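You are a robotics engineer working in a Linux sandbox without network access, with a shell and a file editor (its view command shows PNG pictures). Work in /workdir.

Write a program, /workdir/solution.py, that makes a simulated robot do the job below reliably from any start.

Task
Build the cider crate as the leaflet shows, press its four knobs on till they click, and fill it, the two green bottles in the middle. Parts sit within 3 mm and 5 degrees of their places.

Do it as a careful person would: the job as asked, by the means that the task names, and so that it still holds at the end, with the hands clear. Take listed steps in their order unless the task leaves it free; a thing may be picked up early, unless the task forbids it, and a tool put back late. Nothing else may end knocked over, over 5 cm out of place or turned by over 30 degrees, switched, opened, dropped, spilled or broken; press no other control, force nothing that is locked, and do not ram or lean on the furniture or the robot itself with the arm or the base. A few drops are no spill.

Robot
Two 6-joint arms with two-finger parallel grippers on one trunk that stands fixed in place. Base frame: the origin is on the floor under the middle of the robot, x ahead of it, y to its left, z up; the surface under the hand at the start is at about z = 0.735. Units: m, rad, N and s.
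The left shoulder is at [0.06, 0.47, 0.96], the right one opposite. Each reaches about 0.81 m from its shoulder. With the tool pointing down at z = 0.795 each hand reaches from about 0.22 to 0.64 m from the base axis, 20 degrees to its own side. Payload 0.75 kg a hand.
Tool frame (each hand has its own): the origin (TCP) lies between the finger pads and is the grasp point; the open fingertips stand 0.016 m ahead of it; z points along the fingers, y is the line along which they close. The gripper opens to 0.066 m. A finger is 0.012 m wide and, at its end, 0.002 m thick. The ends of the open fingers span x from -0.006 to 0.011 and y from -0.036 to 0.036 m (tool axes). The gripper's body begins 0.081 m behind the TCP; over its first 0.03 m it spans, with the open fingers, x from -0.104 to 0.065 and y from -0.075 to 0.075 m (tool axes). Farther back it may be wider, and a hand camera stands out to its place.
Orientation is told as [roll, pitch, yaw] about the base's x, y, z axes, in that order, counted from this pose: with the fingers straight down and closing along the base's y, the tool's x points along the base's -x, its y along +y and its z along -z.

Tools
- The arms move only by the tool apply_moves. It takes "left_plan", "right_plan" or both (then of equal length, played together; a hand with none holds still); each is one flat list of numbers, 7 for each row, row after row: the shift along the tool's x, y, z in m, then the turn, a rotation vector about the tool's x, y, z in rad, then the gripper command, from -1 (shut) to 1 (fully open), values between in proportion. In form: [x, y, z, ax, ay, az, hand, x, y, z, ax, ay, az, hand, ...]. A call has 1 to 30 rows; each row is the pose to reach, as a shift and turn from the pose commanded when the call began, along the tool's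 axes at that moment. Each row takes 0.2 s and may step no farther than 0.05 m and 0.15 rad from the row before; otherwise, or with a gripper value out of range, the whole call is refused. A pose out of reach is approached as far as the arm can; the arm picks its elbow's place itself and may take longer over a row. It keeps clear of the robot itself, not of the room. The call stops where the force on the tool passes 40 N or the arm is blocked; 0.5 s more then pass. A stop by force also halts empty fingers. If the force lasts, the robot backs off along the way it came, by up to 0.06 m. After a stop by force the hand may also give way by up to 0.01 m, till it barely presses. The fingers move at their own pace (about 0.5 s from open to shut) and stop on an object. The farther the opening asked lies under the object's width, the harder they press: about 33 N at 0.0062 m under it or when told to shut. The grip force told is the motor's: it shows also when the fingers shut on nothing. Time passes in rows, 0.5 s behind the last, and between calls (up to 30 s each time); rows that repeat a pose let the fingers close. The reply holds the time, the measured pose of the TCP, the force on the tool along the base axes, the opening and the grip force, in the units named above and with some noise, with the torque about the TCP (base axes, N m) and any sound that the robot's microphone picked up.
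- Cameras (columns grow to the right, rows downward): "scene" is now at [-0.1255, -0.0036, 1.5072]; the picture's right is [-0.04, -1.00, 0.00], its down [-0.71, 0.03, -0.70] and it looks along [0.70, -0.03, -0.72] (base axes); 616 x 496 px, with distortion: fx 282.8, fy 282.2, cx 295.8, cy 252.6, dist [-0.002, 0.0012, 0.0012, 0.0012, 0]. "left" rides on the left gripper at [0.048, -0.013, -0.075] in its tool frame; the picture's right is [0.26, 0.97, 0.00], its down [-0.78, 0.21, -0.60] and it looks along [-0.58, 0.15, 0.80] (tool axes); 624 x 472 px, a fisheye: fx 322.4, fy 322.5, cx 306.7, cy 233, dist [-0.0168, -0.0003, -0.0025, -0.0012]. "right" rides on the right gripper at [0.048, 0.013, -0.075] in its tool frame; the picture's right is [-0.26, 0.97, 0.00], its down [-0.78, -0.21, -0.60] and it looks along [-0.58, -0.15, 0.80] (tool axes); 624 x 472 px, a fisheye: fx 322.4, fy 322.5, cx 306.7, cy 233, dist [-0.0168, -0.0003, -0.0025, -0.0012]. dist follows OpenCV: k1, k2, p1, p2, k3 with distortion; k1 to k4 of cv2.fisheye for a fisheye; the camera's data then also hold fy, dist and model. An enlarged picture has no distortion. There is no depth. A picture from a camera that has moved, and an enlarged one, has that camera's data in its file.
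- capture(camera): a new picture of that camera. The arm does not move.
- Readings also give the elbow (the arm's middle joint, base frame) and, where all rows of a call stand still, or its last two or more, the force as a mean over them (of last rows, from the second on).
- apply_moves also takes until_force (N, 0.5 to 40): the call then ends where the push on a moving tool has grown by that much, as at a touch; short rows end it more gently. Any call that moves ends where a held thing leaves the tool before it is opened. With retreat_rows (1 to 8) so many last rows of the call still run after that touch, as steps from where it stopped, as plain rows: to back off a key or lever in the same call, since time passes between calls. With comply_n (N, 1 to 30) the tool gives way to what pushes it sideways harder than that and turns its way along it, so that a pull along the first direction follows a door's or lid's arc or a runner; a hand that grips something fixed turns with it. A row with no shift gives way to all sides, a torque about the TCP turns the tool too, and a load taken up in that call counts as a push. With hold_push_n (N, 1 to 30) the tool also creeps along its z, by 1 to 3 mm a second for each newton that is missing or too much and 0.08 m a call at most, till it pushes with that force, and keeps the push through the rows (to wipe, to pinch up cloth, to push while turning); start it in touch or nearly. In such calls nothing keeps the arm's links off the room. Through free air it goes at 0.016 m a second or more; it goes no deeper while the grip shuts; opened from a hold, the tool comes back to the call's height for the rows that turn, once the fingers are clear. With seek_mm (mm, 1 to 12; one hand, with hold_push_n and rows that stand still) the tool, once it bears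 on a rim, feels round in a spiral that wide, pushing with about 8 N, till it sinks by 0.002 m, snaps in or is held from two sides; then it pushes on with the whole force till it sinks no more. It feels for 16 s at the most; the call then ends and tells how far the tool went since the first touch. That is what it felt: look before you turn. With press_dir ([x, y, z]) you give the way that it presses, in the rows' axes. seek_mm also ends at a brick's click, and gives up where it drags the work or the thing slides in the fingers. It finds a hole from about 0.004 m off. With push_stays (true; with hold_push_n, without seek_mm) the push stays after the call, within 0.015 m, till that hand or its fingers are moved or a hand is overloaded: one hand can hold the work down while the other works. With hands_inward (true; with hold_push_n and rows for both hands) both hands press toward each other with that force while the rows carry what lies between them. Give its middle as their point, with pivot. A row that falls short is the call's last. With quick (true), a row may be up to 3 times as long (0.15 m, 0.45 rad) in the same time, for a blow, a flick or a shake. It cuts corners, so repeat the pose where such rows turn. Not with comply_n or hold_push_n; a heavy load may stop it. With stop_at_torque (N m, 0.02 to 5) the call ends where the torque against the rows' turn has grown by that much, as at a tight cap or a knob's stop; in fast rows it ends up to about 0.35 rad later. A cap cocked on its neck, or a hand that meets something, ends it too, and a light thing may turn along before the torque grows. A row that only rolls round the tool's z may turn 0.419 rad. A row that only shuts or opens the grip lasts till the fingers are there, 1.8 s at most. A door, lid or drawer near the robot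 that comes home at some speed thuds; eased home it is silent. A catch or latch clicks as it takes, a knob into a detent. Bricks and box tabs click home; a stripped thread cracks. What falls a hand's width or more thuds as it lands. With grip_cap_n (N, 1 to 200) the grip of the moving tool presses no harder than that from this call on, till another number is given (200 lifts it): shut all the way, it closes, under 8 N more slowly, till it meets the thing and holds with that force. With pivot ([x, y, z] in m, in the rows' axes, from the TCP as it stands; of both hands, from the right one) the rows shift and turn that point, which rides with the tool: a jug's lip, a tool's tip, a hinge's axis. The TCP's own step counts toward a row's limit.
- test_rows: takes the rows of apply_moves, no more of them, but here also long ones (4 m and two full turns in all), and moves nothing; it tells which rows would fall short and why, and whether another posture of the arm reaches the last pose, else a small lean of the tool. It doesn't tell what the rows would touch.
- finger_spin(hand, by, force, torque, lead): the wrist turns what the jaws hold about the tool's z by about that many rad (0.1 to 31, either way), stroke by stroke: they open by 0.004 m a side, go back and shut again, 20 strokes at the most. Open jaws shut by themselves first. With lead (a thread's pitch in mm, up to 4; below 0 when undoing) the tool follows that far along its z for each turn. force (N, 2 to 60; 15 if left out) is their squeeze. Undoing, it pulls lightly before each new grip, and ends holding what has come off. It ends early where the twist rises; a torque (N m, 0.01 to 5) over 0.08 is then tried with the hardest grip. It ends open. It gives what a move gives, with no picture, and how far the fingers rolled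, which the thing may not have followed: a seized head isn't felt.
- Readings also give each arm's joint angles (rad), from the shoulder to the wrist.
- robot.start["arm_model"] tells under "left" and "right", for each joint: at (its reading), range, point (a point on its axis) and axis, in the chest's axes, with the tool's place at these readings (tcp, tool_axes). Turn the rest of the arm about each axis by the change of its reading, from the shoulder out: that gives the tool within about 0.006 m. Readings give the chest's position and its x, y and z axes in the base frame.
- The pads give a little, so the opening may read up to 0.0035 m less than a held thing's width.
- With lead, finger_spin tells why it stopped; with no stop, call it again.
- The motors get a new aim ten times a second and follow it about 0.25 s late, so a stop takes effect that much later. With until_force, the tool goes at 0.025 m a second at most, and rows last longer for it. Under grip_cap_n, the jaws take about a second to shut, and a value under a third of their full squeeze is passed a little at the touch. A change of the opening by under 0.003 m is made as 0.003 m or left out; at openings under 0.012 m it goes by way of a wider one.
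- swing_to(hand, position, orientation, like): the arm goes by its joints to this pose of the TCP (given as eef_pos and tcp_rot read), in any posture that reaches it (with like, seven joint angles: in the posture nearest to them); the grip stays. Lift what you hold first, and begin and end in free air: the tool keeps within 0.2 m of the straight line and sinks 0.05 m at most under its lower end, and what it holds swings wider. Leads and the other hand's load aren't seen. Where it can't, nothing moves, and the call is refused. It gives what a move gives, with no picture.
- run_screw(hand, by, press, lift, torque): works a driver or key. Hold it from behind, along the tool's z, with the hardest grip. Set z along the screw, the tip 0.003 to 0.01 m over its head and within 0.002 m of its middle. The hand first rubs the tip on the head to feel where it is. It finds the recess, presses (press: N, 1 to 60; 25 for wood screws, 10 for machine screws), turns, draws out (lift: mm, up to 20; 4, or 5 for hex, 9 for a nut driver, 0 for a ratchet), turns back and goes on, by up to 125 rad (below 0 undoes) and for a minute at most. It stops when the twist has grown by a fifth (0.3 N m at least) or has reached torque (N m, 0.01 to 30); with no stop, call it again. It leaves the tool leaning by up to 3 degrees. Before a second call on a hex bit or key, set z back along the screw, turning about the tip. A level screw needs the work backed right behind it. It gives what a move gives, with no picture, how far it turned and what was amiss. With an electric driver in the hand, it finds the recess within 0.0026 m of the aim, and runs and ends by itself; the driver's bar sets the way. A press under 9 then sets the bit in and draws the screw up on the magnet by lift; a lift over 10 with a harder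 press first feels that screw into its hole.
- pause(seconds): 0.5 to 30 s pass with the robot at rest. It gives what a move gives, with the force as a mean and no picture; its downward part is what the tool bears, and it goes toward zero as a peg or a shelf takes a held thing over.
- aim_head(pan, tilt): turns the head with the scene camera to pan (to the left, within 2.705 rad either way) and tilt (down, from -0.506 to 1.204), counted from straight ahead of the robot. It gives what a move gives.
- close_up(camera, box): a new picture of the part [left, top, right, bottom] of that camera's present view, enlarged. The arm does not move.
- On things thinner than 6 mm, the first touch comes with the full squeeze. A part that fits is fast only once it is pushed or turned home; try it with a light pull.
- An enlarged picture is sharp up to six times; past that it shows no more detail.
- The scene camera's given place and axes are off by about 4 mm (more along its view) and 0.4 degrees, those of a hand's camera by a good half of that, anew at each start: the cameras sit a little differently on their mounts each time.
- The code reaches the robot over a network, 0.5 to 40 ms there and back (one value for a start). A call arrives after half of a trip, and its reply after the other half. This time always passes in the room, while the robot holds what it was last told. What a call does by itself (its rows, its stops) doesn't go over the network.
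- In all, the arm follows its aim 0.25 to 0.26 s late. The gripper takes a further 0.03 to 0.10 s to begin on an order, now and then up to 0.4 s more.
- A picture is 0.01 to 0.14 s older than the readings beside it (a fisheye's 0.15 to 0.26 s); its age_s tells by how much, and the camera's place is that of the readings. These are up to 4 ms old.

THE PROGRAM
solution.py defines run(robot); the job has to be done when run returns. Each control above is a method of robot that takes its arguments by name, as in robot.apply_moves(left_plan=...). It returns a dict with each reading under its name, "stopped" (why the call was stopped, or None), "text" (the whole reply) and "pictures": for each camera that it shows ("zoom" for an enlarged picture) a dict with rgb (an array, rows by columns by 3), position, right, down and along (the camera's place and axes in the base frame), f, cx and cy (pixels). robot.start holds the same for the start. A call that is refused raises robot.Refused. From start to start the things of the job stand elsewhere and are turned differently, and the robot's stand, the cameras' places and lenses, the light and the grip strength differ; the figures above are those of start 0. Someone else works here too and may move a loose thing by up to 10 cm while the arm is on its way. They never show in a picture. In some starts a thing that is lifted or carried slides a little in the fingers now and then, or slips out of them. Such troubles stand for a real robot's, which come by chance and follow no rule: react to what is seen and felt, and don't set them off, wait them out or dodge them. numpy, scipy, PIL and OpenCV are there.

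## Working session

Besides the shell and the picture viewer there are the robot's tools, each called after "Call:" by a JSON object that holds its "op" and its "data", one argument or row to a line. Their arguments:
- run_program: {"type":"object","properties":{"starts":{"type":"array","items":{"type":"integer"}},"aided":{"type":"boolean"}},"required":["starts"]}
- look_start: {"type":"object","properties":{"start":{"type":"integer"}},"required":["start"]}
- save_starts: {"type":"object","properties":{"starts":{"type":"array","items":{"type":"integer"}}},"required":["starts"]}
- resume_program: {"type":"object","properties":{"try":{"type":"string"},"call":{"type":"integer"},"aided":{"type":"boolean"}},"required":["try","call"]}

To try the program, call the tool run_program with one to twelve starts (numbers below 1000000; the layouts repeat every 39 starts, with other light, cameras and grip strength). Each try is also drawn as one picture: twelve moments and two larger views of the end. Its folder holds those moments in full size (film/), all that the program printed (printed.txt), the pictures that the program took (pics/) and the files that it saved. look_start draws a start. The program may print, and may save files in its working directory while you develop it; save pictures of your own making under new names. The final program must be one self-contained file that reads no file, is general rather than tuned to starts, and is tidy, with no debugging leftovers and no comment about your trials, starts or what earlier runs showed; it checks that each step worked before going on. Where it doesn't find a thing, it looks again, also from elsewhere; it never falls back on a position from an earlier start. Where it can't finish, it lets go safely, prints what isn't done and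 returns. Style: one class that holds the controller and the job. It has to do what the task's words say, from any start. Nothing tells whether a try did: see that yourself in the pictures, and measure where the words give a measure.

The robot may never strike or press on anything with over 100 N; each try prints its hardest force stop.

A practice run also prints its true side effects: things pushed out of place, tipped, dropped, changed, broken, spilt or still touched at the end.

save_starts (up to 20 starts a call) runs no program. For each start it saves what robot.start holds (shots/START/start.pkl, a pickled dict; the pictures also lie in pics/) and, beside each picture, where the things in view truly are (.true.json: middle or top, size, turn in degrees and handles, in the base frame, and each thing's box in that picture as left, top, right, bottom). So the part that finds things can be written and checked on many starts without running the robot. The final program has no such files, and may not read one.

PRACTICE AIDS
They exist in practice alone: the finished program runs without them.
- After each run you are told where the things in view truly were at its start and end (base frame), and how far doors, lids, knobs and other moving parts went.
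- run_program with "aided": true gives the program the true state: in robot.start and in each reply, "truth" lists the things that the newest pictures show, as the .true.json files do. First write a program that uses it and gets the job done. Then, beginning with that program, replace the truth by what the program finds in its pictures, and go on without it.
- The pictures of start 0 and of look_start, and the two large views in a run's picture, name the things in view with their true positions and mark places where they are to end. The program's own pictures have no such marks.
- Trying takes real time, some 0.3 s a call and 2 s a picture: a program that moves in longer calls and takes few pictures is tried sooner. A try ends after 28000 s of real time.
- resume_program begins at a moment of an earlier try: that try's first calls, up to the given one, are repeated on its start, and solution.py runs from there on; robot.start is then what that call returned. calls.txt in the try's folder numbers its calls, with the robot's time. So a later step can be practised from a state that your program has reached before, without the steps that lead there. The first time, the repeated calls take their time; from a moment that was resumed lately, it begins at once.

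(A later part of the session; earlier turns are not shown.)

```bash
cd /workdir; sed -n 700,1000p src/p5_job.py
```

```text
        """Go to a thing, measure it, grip it and lift it clear."""
        arm, thing, spec = way.arm, way.thing, way.spec
        arm.grip = spec.width + 2 * FINGER_ROOM
        self.travel(arm, raised(thing.pose @ way.grip, spec.top - spec.grip + 0.03))
        if thing.carrier is self.crate:
            beliefs = [belief(thing, RESTING, self.crate), belief(self.crate, 0.002 * ON_TABLE)]
            self.check(self.look(arm, beliefs, self.with_riders(self.crate)), [self.crate])
        else:
            self.check(self.look(arm, [belief(thing, 0.003 * ON_TABLE)]), [thing])
        self.grasp(way)
        self.lift(arm)

    def lift(self, arm):
        """Get the held thing clear of what is round it."""
        poses = self.lift_off(arm, arm.held, arm.hand.pose)
        if poses is None:
            raise RuntimeError(f"a {arm.held.kind} is too far off to be lifted")
        path = np.concatenate([sweep(arm, a, b, 0.012) for a, b in zip((arm.hand.pose, *poses), poses)])
        self.follow(arm, joints_for(arm, within_reach(arm, path, FARTHEST + 0.004)))

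    def release(self, arm, place):
        """Let go of the held thing at a place, and lift the hand clear."""
        spec, self.fresh = KIT[arm.held.kind], False
        arm.held.pose, arm.held.carrier, arm.held, arm.load = place, None, None, 0.0
        self.follow(arm, [arm.joints], free=False)
        self.set_grip(arm, spec.width + FINGER_ROOM)
        self.move(arm, raised(arm.hand.pose, spec.top - spec.grip + 0.03))

    def measure_held(self, arm, bases):
        """Measure the held thing against the bases, and test whether it has slid between the pads."""
        thing = arm.held
        beliefs = [belief(arm.hand, IN_HAND, thing)] + [belief(base, 0.002 * ON_TABLE) for base in bases]
        fit = self.look(arm, beliefs, [thing, *bases])
        hand = arm.hand.pose
        refit(fit, fit.views, self.with_riders(thing),
              [hand @ pose(axes=about(1, swing)) @ thing.seat for swing in (0, -0.12, 0.12, -0.24, 0.24)],
              lambda: [belief(arm.hand, 0.01 * IN_HAND), belief(arm.hand, SLIDING, thing)])
        thing.seat = inverse(hand) @ thing.pose
        self.update_links(arm)
        self.check(fit, bases)

    def set_down(self, way, base, target):
        """Measure the held thing over its target on the base, and ease it down; again if it sticks."""
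        arm, thing = way.arm, way.thing
        entries = way.site.entries if way.site else []
        stops = [(way.rise - HOVER + height, slack) for height, slack in ((0.008, 0.002), (0.004, 0.001 if entries else 0.002))]
        height = stops[-1][0]
        while height > 0:
            close = any(-0.004 < height - entry < 0.013 for entry in entries)
            height = max(height - (0.003 if close else 0.01), -0.002)
            stops.append((height, None))
        for _ in range(4):
            self.measure_held(arm, [base] if way.site else [])
            if self.lower(arm, thing.seat, base.pose @ target, stops, thing.shape.high[0]) < 0.005:
                return
            self.move(arm, raised(base.pose @ target, way.rise) @ inverse(thing.seat))
        raise RuntimeError(f"a {thing.kind} does not go down")

    def touch(self, thing, spots, manner="bottle"):
        """Set the shut fingertips of the better placed hand on one of some spots of a thing.

        The hand is turned and leans as it may for gripping things of the kind named by manner.
        """
        (grips, costs), base, options = all_grips(manner), thing.carrier or thing, []
        tools = thing.pose @ pose(np.array(spots)[:, None, None], grips[..., :3, :3]) @ inverse(TIPS)
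        maps = height_maps(self.things if thing is self.crate else self.others(thing))
        for arm in self.arms.values():
            turning = length((tools - arm.hand.pose)[..., :3, :].reshape(*tools.shape[:-2], -1))
            totals = self.effort(arm, KIT["knob"], raised(tools, 0.002), 2 * costs + 0.5 * turning, 0.0, 0.03, maps)
            options.append((totals.min(), arm, tools.reshape(-1, 4, 4)[totals.argmin()]))
        cost, arm, tool = min(options, key=lambda option: option[0])
        if not np.isfinite(cost):
            raise RuntimeError(f"a {thing.kind} cannot be reached")
        spot = inverse(base.pose) @ tool @ TIPS
        self.park(self.other(arm))
        arm.grip = KIT["knob"].width + FINGER_ROOM
        self.travel(arm, raised(tool, 0.022))
        self.check(self.look(arm, [belief(base, 0.002 * ON_TABLE)], [base]), [base])
        arm.grip, self.snapped, self.fresh = 0.0, False, False
        self.lower(arm, TIPS, base.pose @ spot, [(0.011, 0.003), (0.006, 0.0015), (0.0, None)], 0.01)
        return arm

    def press(self, knob):
        """Push a knob with the fingertips, a little harder each time, till it snaps on."""
        arm = self.touch(knob, [(0, 0, KNOB_HEIGHT)])
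        joints, start = arm.joints, arm.hand.pose
        with suppress(RuntimeError):
            for push in (8, 13, 18, 22, 26, 30, 34, 38)[:5 + self.setbacks]:
                if not self.snapped and length((arm.hand.pose - start)[:3, 3]) < 0.009:
                    self.follow(arm, [joints], free=False, push=push)
        sunk = (start - arm.hand.pose)[2, 3]
        self.move(arm, raised(start, 0.025))
        knob.pressed = self.snapped
        if not knob.pressed:
            if sunk > 0.008 and self.setbacks > 1:
                self.forget(knob)
            raise RuntimeError("a knob does not click")
        self.succeed()

    def rub(self, arm, thing, shift):
        """Move the fingertips along while they bear on a thing, and see what has become of it."""
        self.follow(arm, [arm.joints], free=False, push=RUB_PUSH)
        path = sweep(arm, arm.hand.pose, shifted(arm.hand.pose, shift), 0.005)
        self.follow(arm, joints_for(arm, path), free=False, push=RUB_PUSH)
        thing.pose, self.station = shifted(thing.pose, 0.8 * shift), None
        self.move(arm, raised(arm.hand.pose, 0.025))
        self.survey()

    def roll_over(self, slat):
        """Lay a slat that stands on its edge flat, by the brink of its top."""
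        x, y, z = slat.shape.high
        arm = self.touch(slat, list(product((-0.3 * x, 0, 0.3 * x), (0.004 - y, y - 0.004), [z])), slat.kind)
        side = np.sign((inverse(slat.pose) @ arm.hand.pose @ TIPS)[1, 3])
        self.rub(arm, slat, 0.025 * side * slat.pose[:3, 1])

    def drag(self, thing):
        """Draw the crate or a slat over the table, toward where it can be gripped."""
        x, _, z = thing.shape.high
        arm = self.touch(thing, list(product((-0.06, 0, 0.06), (-0.078, 0.078), [FLOOR_TOP]) if thing is self.crate
                                     else product((-0.7 * x, 0, 0.7 * x), [0], [z])))
        headings = about(2, yaw_of(thing.pose) + np.arange(8) * np.pi / 4)[:, :, 0]
        shifts = np.concatenate([0.025 * headings, 0.055 * headings])
        places, ends = shifted(thing.pose, shifts), shifted(arm.hand.pose, shifts)
        maps, points = height_maps(self.others(thing)), carry(thing.pose, skin(thing.shape))
        swept = np.concatenate([points + share * shifts[:, None] for share in (0.5, 1)], 1)
        costs = (self.grip_costs(thing, places, maps).clip(0, 8) + crowding(maps, swept).clip(0, 6) +
                 20 * (read_map(self.table, swept).min(1) < 0.002) + strain(arm, ends, 0.0).clip(0, 20) +
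                 crowding(maps, arm_points(arm, raised(ends, 0.002), 0.0)).clip(0, 20) +
                 20 * length(places[:, :2, 3] - (0.42, 0.7 * arm.shoulder[1])))
        self.rub(arm, thing, shifts[costs.argmin()])

    def arrived(self, way):
        """Enter in the model that a thing has come to the end of its way."""
        thing = way.thing
        thing.moves += 1
        if way.site:
            thing.carrier, thing.site = self.crate, way.site.name if way.final or thing.pressed else None
            thing.seat = inverse(self.crate.pose) @ thing.pose
        ride_along(self.things)

    def inspect(self, way, base, target):
        """See that a thing that was let go is there, and tell its error as a share of what is allowed."""
        thing = way.thing
        beliefs = ([belief(thing, RESTING, base), belief(base, 0.002 * ON_TABLE)] if way.site else
                   [belief(thing, 0.003 * ON_TABLE)])
        fit = self.look(way.arm, beliefs, self.with_riders(self.crate) + [thing] if way.site else [thing])
        own = refit(fit, fit.views, self.with_riders(thing), raised(thing.pose, np.array((0, 0.012, 0.024))),
                    lambda: [belief(thing, ASKEW)])
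        if refuted(own, thing):
            if thing is not self.crate:
                self.forget(thing)
            raise RuntimeError(f"a {thing.kind} is not where it was put")
        off = inverse(base.pose @ target) @ thing.pose
        angle = tilt_of(off) if thing.kind in ROUND else length(turn_of(off))
        return max(length(off[:3, 3]) / SEATED[0], angle / SEATED[1]) * confirmed(own, thing)

    def straighten(self, way, target):
        """Grip a part in the crate once more, and set it right in its place."""
        self.grasp(way)
        stops = [(0.003, 0.001), (-0.002, None)]
        self.lower(way.arm, way.thing.seat, self.crate.pose @ target, stops, way.thing.shape.high[0])
        self.release(way.arm, self.crate.pose @ target)

    def transfer(self, way):
        """Take a thing to its place in the crate, or to a spot on the table."""
        arm, thing = way.arm, way.thing
        base = self.crate if way.site else body_of(None, pose())
        target = inverse(base.pose) @ way.goal
        self.park(self.other(arm))
        if not arm.held:
            self.pick(way)
        self.travel(arm, raised(way.goal, max(way.rise, 0.025)) @ inverse(thing.seat))
        self.snapped = False
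        self.set_down(way, base, target)
        self.release(arm, base.pose @ target)
        thing.pressed = self.snapped and thing.kind == "knob"
        if thing.kind != "knob" or not way.site:        # on its post, a knob's click is its check
            error = self.inspect(way, base, target)
            for _ in range(2):
                if way.final and error > 0.75:
                    self.straighten(way, target)
                    error = self.inspect(way, base, target)
            way.final &= error < 1.3 or thing.moves > 3
            if way.final and thing.kind in SLAT_LENGTH:     # its posts hold it truer than it is seen
                thing.pose = base.pose @ target
        self.arrived(way)
        if way.final:
            self.succeed()

    def succeed(self):
        self.setbacks = 0
        for arm in self.arms.values():
            arm.failures = []

    def recover(self):
        """After trouble: let go of what is not held well, lift the hands clear and look anew."""
        for arm in self.arms.values():
            thing, arm.trims = arm.held, np.zeros((2, 6))
            arm.failures.append(arm.hand.pose)
            if thing and arm.opening < 0.6 * KIT[thing.kind].width:
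                thing.carrier, arm.held, arm.load = None, None, 0.0
                thing.pose = upright(*thing.pose[:2, 3], TABLE, yaw_of(thing.pose))
                ride_along(self.things)
            self.stay(arm)
            if not arm.held:
                self.set_grip(arm, max(arm.grip, arm.opening + FINGER_ROOM))
            if arm.held:
                self.lift(arm)
            elif arm.hand.pose[2, 3] < TABLE + 0.25:
                self.move(arm, within_reach(arm, raised(arm.hand.pose, 0.05), FARTHEST))
        self.survey()
        self.station = None

    # ------------------------------------------------------------ the order of work

    def unpressed(self):
        return [knob for knob in self.all_of("knob") if knob.site and not knob.pressed]

    def out_of_reach(self, thing):
        """Whether the crate or a slat lies where no hand can grip it."""
        return (not thing.carrier and thing.kind in ("crate", *SLAT_LENGTH) and
                self.grip_costs(thing, thing.pose[None], height_maps([]))[0] > 6)

    def advance(self):
        """Do the next single thing that the job needs."""
        self.look_around()
        if self.unpressed():
            self.press(self.unpressed()[0])
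            return
        for thing in self.parts():
            if thing.on_edge or self.out_of_reach(thing):
                (self.roll_over if thing.on_edge else self.drag)(thing)
                return
        if self.must_move_on():
            self.choose_station(30)
        way = self.next_way()
        if not way:
            raise RuntimeError(f"there is no way to bring a {self.open_sites()[0].kind} to its place")
        self.transfer(way)

    def work(self):
        """Do the job, getting over troubles as they come. Returns what stopped it, if anything."""
        trouble = None
        for _ in range(PATIENCE):
            try:
                if trouble:
                    print("Looking anew:", trouble)
                    self.recover()
                    trouble = None
                elif any(arm.mount is None for arm in self.arms.values()):
                    self.start_up()
                elif self.open_sites():
                    self.advance()
                else:
                    for arm in self.arms.values():
                        self.park(arm)
                    return None
            except Exception as error:
                trouble = error
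                self.setbacks += 1
                if self.setbacks > 6:
                    break
        return trouble or "it takes too many moves"

    def let_go(self, arm):
        """Put down what a hand still holds: on a free spot or, failing that, where it is."""
        thing = arm.held
        self.station = self.crate.pose
        with suppress(Exception):
            self.transfer(self.best_way(self.ways_aside(thing)))
        if arm.held:
            stops = [(height, None) for height in np.arange(thing.pose[2, 3] - TABLE, -0.004, -0.004)]
            place = upright(*thing.pose[:2, 3], TABLE, yaw_of(thing.pose))
            self.lower(arm, thing.seat, place, stops, 0.03)
            self.release(arm, place)

    def run(self):
        """Do the job, or as much of it as can be done, and say how it ended."""
        trouble = self.work()
        if not trouble:
            print("The crate is built, its knobs have clicked and it is filled.")
            return
        for arm in self.arms.values():
            with suppress(Exception):
                if arm.held:
                    self.let_go(arm)
                self.park(arm)
        left = [site.kind for site in self.open_sites()]
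        print(f"Stopped: {trouble}. Knobs not pressed home: {len(self.unpressed())}. Not in place:",
              ", ".join(f"{left.count(kind)} x {kind}" for kind in dict.fromkeys(left)) or "nothing")


def run(robot):
    CrateBuilder(robot).run()
```

```bash
cd /workdir; cat src/p4_kit.py; cat dev/dbg.py; cat dev/x3.py; cat dev/x10.py; ls dev; ls
```

```text
# ---------------------------------------------------------------- the kit and its leaflet

def part(count, width=0.0, weight=0.0, top=0.0, grip=0.0, offsets=(0,), leans=(0,), room=(0, 0)):
    """How many there are, and how to handle one.

    width: where it is gripped; weight: in N; top: its height; grip: the height that the
    fingertips reach down to; offsets along it and leans (degrees): the grips to choose from;
    room: half length and width of the patch that the hand needs round it.
    """
    return Record(**locals())


SLAT_LEANS = (0, 10, 20, 30, 40)
KIT = {
    "leaflet": part(1),
    "rack": part(1),
    "crate": part(1, 0.006, 2.8, BOARD_TOP, 0.044, (0, -0.018, -0.03), (0, 12, 24, 35, 42, 48, 54)),
    "divider": part(2, 0.006, 0.2, DIVIDER_HEIGHT, 0.036, (-0.022, 0.022, -0.036, 0.036),
                    (0, 12, 24, 36), (0.07, 0.05)),
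    "short": part(4, SLAT_WIDTH, 0.2, SLAT_HEIGHT, 0.004, (0, -0.03, 0.03, -0.042, 0.042),
                  SLAT_LEANS, (0.03, 0.06)),
    "long": part(4, SLAT_WIDTH, 0.3, SLAT_HEIGHT, 0.004, (0, -0.03, 0.03, -0.064, 0.064),
                 SLAT_LEANS, (0.03, 0.06)),
    "knob": part(4, 2 * KNOB_RADIUS, 0.1, KNOB_HEIGHT, 0.005, (0,), (0, 12, 24, 34, 42), (0.04, 0.04)),
    "bottle": part(6, 0.028, 3.9, BOTTLE_HEIGHT, 0.145, (0,), (0, 10, 20, 30, 38, 45, 52), (0.04, 0.04)),
}
FINGER_ROOM = 0.014                     # how much wider than a thing the fingers open round it
ELBOW_ROOM = 0.16                       # a bottle that is nearer to a thing may be in the hand's way
HOVER = 0.016                           # how high a thing waits above where it will first touch
WALL_TOP = FLOOR_TOP + 4 * SLAT_HEIGHT

# The leaflet's steps: kind, the height it rests at, the heights at which it meets its guides,
# and its places (x, y, yaw) in the crate.
SHORT_SIDES = [(x, 0, np.pi / 2) for x in (-POST_X, POST_X)]
LONG_SIDES = [(0, y, 0) for y in (-POST_Y, POST_Y)]
STEPS = [
    ("divider", FLOOR_TOP, (BOARD_TOP, BOARD_TOP - 0.03), [(x, 0, np.pi / 2) for x in (-SLOT_X, SLOT_X)]),
    ("short", FLOOR_TOP, (POST_TOP,), SHORT_SIDES),
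    ("long", FLOOR_TOP + SLAT_HEIGHT, (POST_TOP,), LONG_SIDES),
    ("short", FLOOR_TOP + 2 * SLAT_HEIGHT, (POST_TOP,), SHORT_SIDES),
    ("long", FLOOR_TOP + 3 * SLAT_HEIGHT, (POST_TOP,), LONG_SIDES),
    ("knob", WALL_TOP, (POST_TOP,), list(product((-POST_X, POST_X), (-POST_Y, POST_Y), (0,)))),
    ("bottle", FLOOR_TOP, (WALL_TOP,), list(product((-CELL_X, 0, CELL_X), (-CELL_Y, CELL_Y), (0,)))),
]
SITES = [Record(step=step, kind=kind, pose=upright(x, y, level, yaw), name=(step, x, y),
                entries=[rim - level for rim in rims],
                glass=("brown" if x else "green") if kind == "bottle" else None)
         for step, (kind, level, rims, places) in enumerate(STEPS) for x, y, yaw in places]

# What it costs, in the units of strain, to handle a thing once more.
HANDLING = {"crate": 4.0, "short": 2.0, "long": 2.0, "knob": 2.0, "bottle": 3.0}
HOPELESS = 100.0
HEAVY = 2.0                             # N


def grips_for(kind):
    """The tool poses, in a thing's own frame, at which it may be held, and what each costs."""
    spec = KIT[kind]
    offset, lean = (grid.ravel() for grid in np.meshgrid(spec.offsets, np.radians(spec.leans)))
    tips = np.column_stack([offset, 0 * offset, spec.grip + 0.005 * np.sin(lean)])
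    tools = tool_at(tips, 0.0, lean) @ pose((-0.0035, 0, -0.016))
    tools[:, 0, 3] += 0.011 * np.sin(lean)
    return tools, (10 + 15 * spec.weight) * np.abs(offset) + 1.5 * lean ** 2


def turns_of(kind):
    """The turns about its upright axis that leave a thing looking the same."""
    count = 24 if kind in ROUND else 2
    return upright(0, 0, 0, np.linspace(0, 2 * np.pi, count, endpoint=False))


def all_grips(kind):
    """The tool poses for every turn (rows) and grip (columns) of a thing, and the grips' costs."""
    grips, costs = grips_for(kind)
    return turns_of(kind)[:, None] @ grips, costs


def room_in_crate(kind, where, step):
    """For all grips on a thing in the crate, the cost of the hand's want of room at that step."""
    frame = upright(0.5, 0, TABLE)
    built = [body_of(SHAPES[site.glass or site.kind], frame @ site.pose) for site in SITES if site.step < step]
    hand = hand_skin(round(1000 * (KIT[kind].width + FINGER_ROOM)))
    maps = height_maps([body_of(SHAPES["crate"], frame), *built])
    return crowding(maps, carry(frame @ where @ all_grips(kind)[0], hand))


def rough_effort(arm, kind, places, room, rise, tops=None):
    """The cost of holding a thing above many places (rows) in each grip, by reach and by tall things."""
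    grips, costs = all_grips(kind)
    usable = np.isfinite(costs + room) & np.ones(grips.shape[:2], bool)
    tools = raised(places, rise)[:, None] @ grips[usable]
    costs = (np.broadcast_to(costs + room, usable.shape)[usable] + stretch(arm, tools, KIT[kind].weight) +
             (np.maximum(0.34 - length(wrist_of(arm, tools)), 0) / 0.05) ** 2)
    if tops is not None:
        palms = carry(tools, [(-0.02, 0, -0.1)])[..., 0, :]
        low = (tops < palms[..., 2].min(initial=np.inf) - rise - 0.04).astype(np.uint8)
        costs[CELL * read_map(cv2.distanceTransform(low, cv2.DIST_L2, 5), palms) < 0.095] = np.inf
    result = np.full((len(places), *usable.shape), np.inf)
    result[:, usable] = costs
    return result.min(1)


def alike(a, b, distance):
    """Whether two poses of the crate are much the same, either way round."""
    return length((a - b)[:3, 3]) < distance and abs(wrap(yaw_of(a) - yaw_of(b), np.pi)) < 9 * distance


def footprint(form, frames, half=None):
    """Middles, axes and half sizes of a shape's outline on the table, or of a patch round it."""
    half = (form.high - form.low)[:2] / 2 if half is None else np.array(half)
    return carry(frames, [form.middle])[..., 0, :2], frames[..., :2, :2], half + 0.006


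def overlap(many, one):
    (middles, axes, half), (middle, other_axes, other_half) = many, one
    gap, mixed = middles - middle, np.abs(axes.swapaxes(-1, -2) @ other_axes)
    return ((np.abs(np.einsum("...i,...ij->...j", gap, axes)) < half + mixed @ other_half).all(-1) &
            (np.abs(gap @ other_axes) < other_half + half @ mixed).all(-1))


def in_the_way(thing, frames, other):
    """At which of the frames a thing would overlap another, or leave no room to grip either."""
    mine = footprint(thing.shape, frames), footprint(thing.shape, frames, KIT[thing.kind].room)
    theirs = footprint(other.shape, other.pose), footprint(other.shape, other.pose, KIT[other.kind].room)
    return overlap(mine[0], theirs[0]) | overlap(mine[1], theirs[0]) | overlap(mine[0], theirs[1])


def spots_on(table, form, spacing, headings):
    """A grid of poses at which a shape stands wholly on the table, and its middle well inside."""
    grid = np.meshgrid(np.arange(0.24, 0.6, spacing), np.arange(-0.7, 0.7, spacing),
                       np.arange(headings) * np.pi / headings)
    frames = upright(grid[0].ravel(), grid[1].ravel(), TABLE, grid[2].ravel())
    corners = carry(frames, np.where(CORNERS, form.high, form.low))
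    return frames[(read_map(table, corners).min(-1) > 0.004) & (read_map(table, frames[:, :3, 3]) > 0.04)]
import os, pickle, sys, time, traceback
sys.path.insert(0, '/workdir/dev')
import viz
np.set_printoptions(precision=1, suppress=True, linewidth=200)
S = Record(**globals())
LOG = open('log.txt', 'w', buffering=1)
MOVES = open('moves.pkl', 'wb')
def sc(r, t): return '%d/%d %.2f' % (np.trace(r.found[id(t)]), np.trace(r.expected[id(t)]), agreement(r, t))
def mm(a): return np.round(1e3*np.asarray(a), 1)
def where(T): return '(%.4f %.4f %.4f yaw %.1f tilt %.1f)' % (*T[:3,3], np.degrees(yaw_of(T)), np.degrees(min(tilt_of(T), np.pi-tilt_of(T))))
class Spy:
    def __init__(s, r): s.r = r; s.start = r.start; s.Refused = r.Refused; s.n = 0; s.last = r.start; s.spent = 0; s.truth = []
    def __getattr__(s, name):
        def f(**k):
            s.n += 1; t = time.time(); out = getattr(s.r, name)(**k); s.spent += time.time() - t
            if 'time' in out: s.last = out
            if out.get('truth') and name in ('capture', 'close_up'): s.truth += out['truth']['things'] if isinstance(out['truth'], dict) else out['truth']
            if out.get('stopped'): print('   !! call', s.n, name, 'STOPPED', out['stopped'], file=LOG)
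            for line in out.get('text', '').split('\n'):
                if any(w in line.lower() for w in ('sound', 'heard', 'microphone', 'click', 'thud')): print('   ~~ call', s.n, line, [k for k in out if not k.startswith(('left', 'right'))], file=LOG)
            return out
        return f
class Debug(CrateBuilder):
    def __init__(s, robot): super().__init__(Spy(robot)); s.t0 = time.time()
    def say(s, *a): print('[%d %.0fs]' % (s.robot.n, s.robot.last['time']), *a, file=LOG)
    def send(s, arm, commands, **options):
        q = arm.joints; r = super().send(arm, commands, **options)
        pickle.dump(dict(n=s.robot.n, arm=arm.name, q0=q, q=arm.joints, aims=joints_of(arm, np.array(commands)), F=arm.force, T=r[arm.name+'_torque'], load=arm.load, stopped=r['stopped'], opening=arm.opening, grip=r[arm.name+'_gripper_force']), MOVES); MOVES.flush()
        return r
    def follow(s, arm, joints, free=True, push=0.0):
        r = super().follow(arm, joints, free, push); T = true_tool(arm, np.array(joints[-1]), arm.errors)
        s.say('     ', arm.name[0], len(joints), 'rows' if free else 'ROWS', 'z %.1f' % (1e3*(arm.hand.pose[2,3]-TABLE)), 'miss', mm(arm.hand.pose[:3,3]-T[:3,3]), mm(turn_of(arm.hand.pose @ inverse(T))), 'F', arm.force, 'open %.1f' % (1e3*arm.opening), *(['push', push] if push else []))
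        return r
    def lower(s, arm, frame, goal, stops, span):
        n = s.robot.n; h = super().lower(arm, frame, goal, stops, span); here = arm.hand.pose @ frame
        s.say('    lower', s.robot.n - n, 'calls, ends', mm((here-goal)[:3,3]), mm(turn_of(here @ inverse(goal))))
        return h
    def look(s, arm, beliefs=(), scene=()):
        h = arm.hand.pose; bodies = [x for x in s.parts() if any(x is b.body or x is b.base for b in beliefs)]; old = [b.pose for b in bodies]
        before = pickle.dumps((s.things, s.arms, s.head, s.crate, arm.name, beliefs)); s.robot.truth = []; r = super().look(arm, beliefs, scene)
        if s.robot.truth: pickle.dump(s.robot.truth, open('truth_%04d.pkl' % s.robot.n, 'wb'))
        pickle.dump((before, [v.picture for v in r.views]), open('look_%04d.pkl' % s.robot.n, 'wb'))
        bad = [t.kind + ' ' + sc(r, t) for t in s.parts() if refuted(r, t)]
        s.say('    look', arm.name[0], 'hand', mm(arm.hand.pose[:3,3]-h[:3,3]), mm(turn_of(arm.hand.pose @ inverse(h))), sc(r, arm.hand),
              'all %d/%d' % (np.trace(sum(r.found.values())), np.trace(sum(r.expected.values()))), *(['REFUTED', bad] if bad else []))
        for b, o in zip(bodies, old):
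            s.say('         ', b.kind, mm((b.pose-o)[:3,3]), mm(turn_of(b.pose @ inverse(o))), 'sd', mm(np.sqrt(np.diag(r.scatter[id(b)]))[:3]), sc(r, b))
        viz.tile([viz.overlay(S, v, s.parts() + [arm.hand], 1) for v in r.views], 'look_%04d.jpg' % s.robot.n, len(r.views))
        return r
    def transfer(s, way):
        s.say('WAY', way.arm.name, way.thing.kind, way.site.name if way.site else '-', '' if way.final else 'RELAY', 'cost %.1f lean %.0f' % (way.cost, 180-np.degrees(tilt_of(way.grip))), where(way.thing.pose), where(way.goal))
        super().transfer(way)
        if way.site: s.say('PLACED', way.thing.kind, way.final)
    def inspect(s, way, base, target):
        r = super().inspect(way, base, target); e = inverse(base.pose @ target) @ way.thing.pose
        s.say('INSPECT', way.thing.kind, '%.2f' % r, mm(e[:3,3]), np.degrees(turn_of(e))); return r
    def straighten(s, way, target): s.say('STRAIGHTEN'); super().straighten(way, target)
    def rub(s, arm, t, shift):
        p = t.pose; s.say('DRAG', t.kind, t.on_edge, where(p), mm(shift)); super().rub(arm, t, shift); s.say('DRAGGED', t.on_edge, where(t.pose), any(t is o for o in s.things))
    def press(s, knob):
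        s.say('PRESS', knob.site)
        try: super().press(knob)
        finally: s.say('PRESSED', s.snapped)
    def rehearse(s, st, p, lim):
        t = time.time(); r = super().rehearse(st, p, lim); s.scores.append('%s%.0f' % ('P' * int(p), r)); return r
    def choose_station(s, n):
        s.scores = []; r = super().choose_station(n)
        if n > 8: s.say('STATION', 'passing' * int(s.passing), where(s.station), '%.1f' % r, len(s.scores), ' '.join(s.scores[:6]))
        return r
    def recover(s):
        try: super().recover()
        except Exception as e: s.say('TROUBLE in recover', repr(e)); raise
    def table_views(s):
        before = pickle.dumps((s.things, s.arms, s.head, s.crate)); v = super().table_views()
        pickle.dump((before, [x.picture for x in v]), open('table_%04d.pkl' % s.robot.n, 'wb')); return v
    def keep(s): pickle.dump({k: v for k, v in vars(s).items() if k != 'robot' and not callable(v)}, open('state_%04d.pkl' % s.robot.n, 'wb'))
    def advance(s):
        s.keep()
        try: super().advance()
        except Exception as e: s.say('TROUBLE', repr(e), '' if isinstance(e, RuntimeError) else traceback.format_exc()); raise
    def load(s, f):
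        vars(s).update(pickle.load(open(f, 'rb'))); s.robot.n = int(f[-8:-4]); s.t0 = time.time()
        s.room = {site.name: room_in_crate(site.kind, site.pose, site.step) for site in SITES}
        for t in s.things: t.on_edge = getattr(t, 'on_edge', False); t.shape = SHAPES[(t.glass or t.kind) + ' on edge' * t.on_edge]
        for a in s.arms.values(): a.failures = getattr(a, 'failures', [])
        ride_along(s.things)
    def survey(s):
        old = list(s.things); P = [t.pose for t in old]
        try: super().survey()
        finally: s.say('SURVEY head', mm(twist(inverse(s.head_belief.expected) @ s.head.pose)), 'new', [(t.kind, where(t.pose)) for t in s.things if t.kind != 'rack' and not any(t is o for o in old)] if old else len(s.things), 'gone', [(o.kind, where(p)) for o, p in zip(old, P) if o.kind != 'rack' and not any(t is o for t in s.things)],
                       'moved', [(o.kind, mm((o.pose-p)[:2,3]).tolist()) for o, p in zip(old, P) if length((o.pose-p)[:2,3]) > .003 and not o.carrier], 'missing', s.missing())
    def end(s):
        print(*['  %s %s %s %s' % (t.kind, t.glass or '', t.site or '', where(t.pose)) for t in s.things], sep='\n', file=open('things.txt', 'w'))
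        print('real %.0f s, in calls %.0f s; open sites %d' % (time.time()-s.t0, s.robot.spent, len(s.open_sites())))
RESUME = None
def run(robot):
    b=Debug(robot)
    try:
        if RESUME: b.load('/workdir/runs/'+RESUME)
        b.run()
        b.keep()
    except Exception: print(traceback.format_exc()[-700:])
    finally: b.end()
def run(robot):
    b=Debug(robot)
    try:
        b.load('/workdir/runs/028_start76/state_0417.pkl'); b.table=table_top(b.view(b.lens,b.head,pose())); b.survey()
        for _ in range(3):
            try: b.advance()
            except RuntimeError as e: b.recover()
    except Exception: print(traceback.format_exc()[-700:])
    finally: b.end()
__pycache__
b1.py
base.py
c1.py
dbg.py
e1.py
e2.py
e3.py
e4.py
ed.py
ed1.py
ev.py
ev2.py
ev3.py
f1.py
f2.py
f3.py
k2.py
kall
kin.py
ko.py
ko2.py
ko3.py
lay.py
lg
m1.py
m2.py
m3.py
mk.py
mklay.py
old_p4.py
plot.py
relook.py
sol.py
src_bak_1
src_bak_2
src_bak_3
src_bak_4
src_bak_5
src_bak_6
st.py
sv.py
t1.py
t2.py
t3.py
t4.py
t5.py
t6.py
t7.py
t8.py
t9.py
tb.py
tb2.py
top.py
tq.py
tr.py
u1.py
u2.py
u3.py
u4.py
u5.py
u6.py
viz.py
x1.py
x10.py
x2.py
x3.py
x4.py
x5.py
x6.py
x7.py
x8.py
x9.py
dev
lay
mont.py
pics
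runs
shots
solution.py
src
start0
sv
v
```

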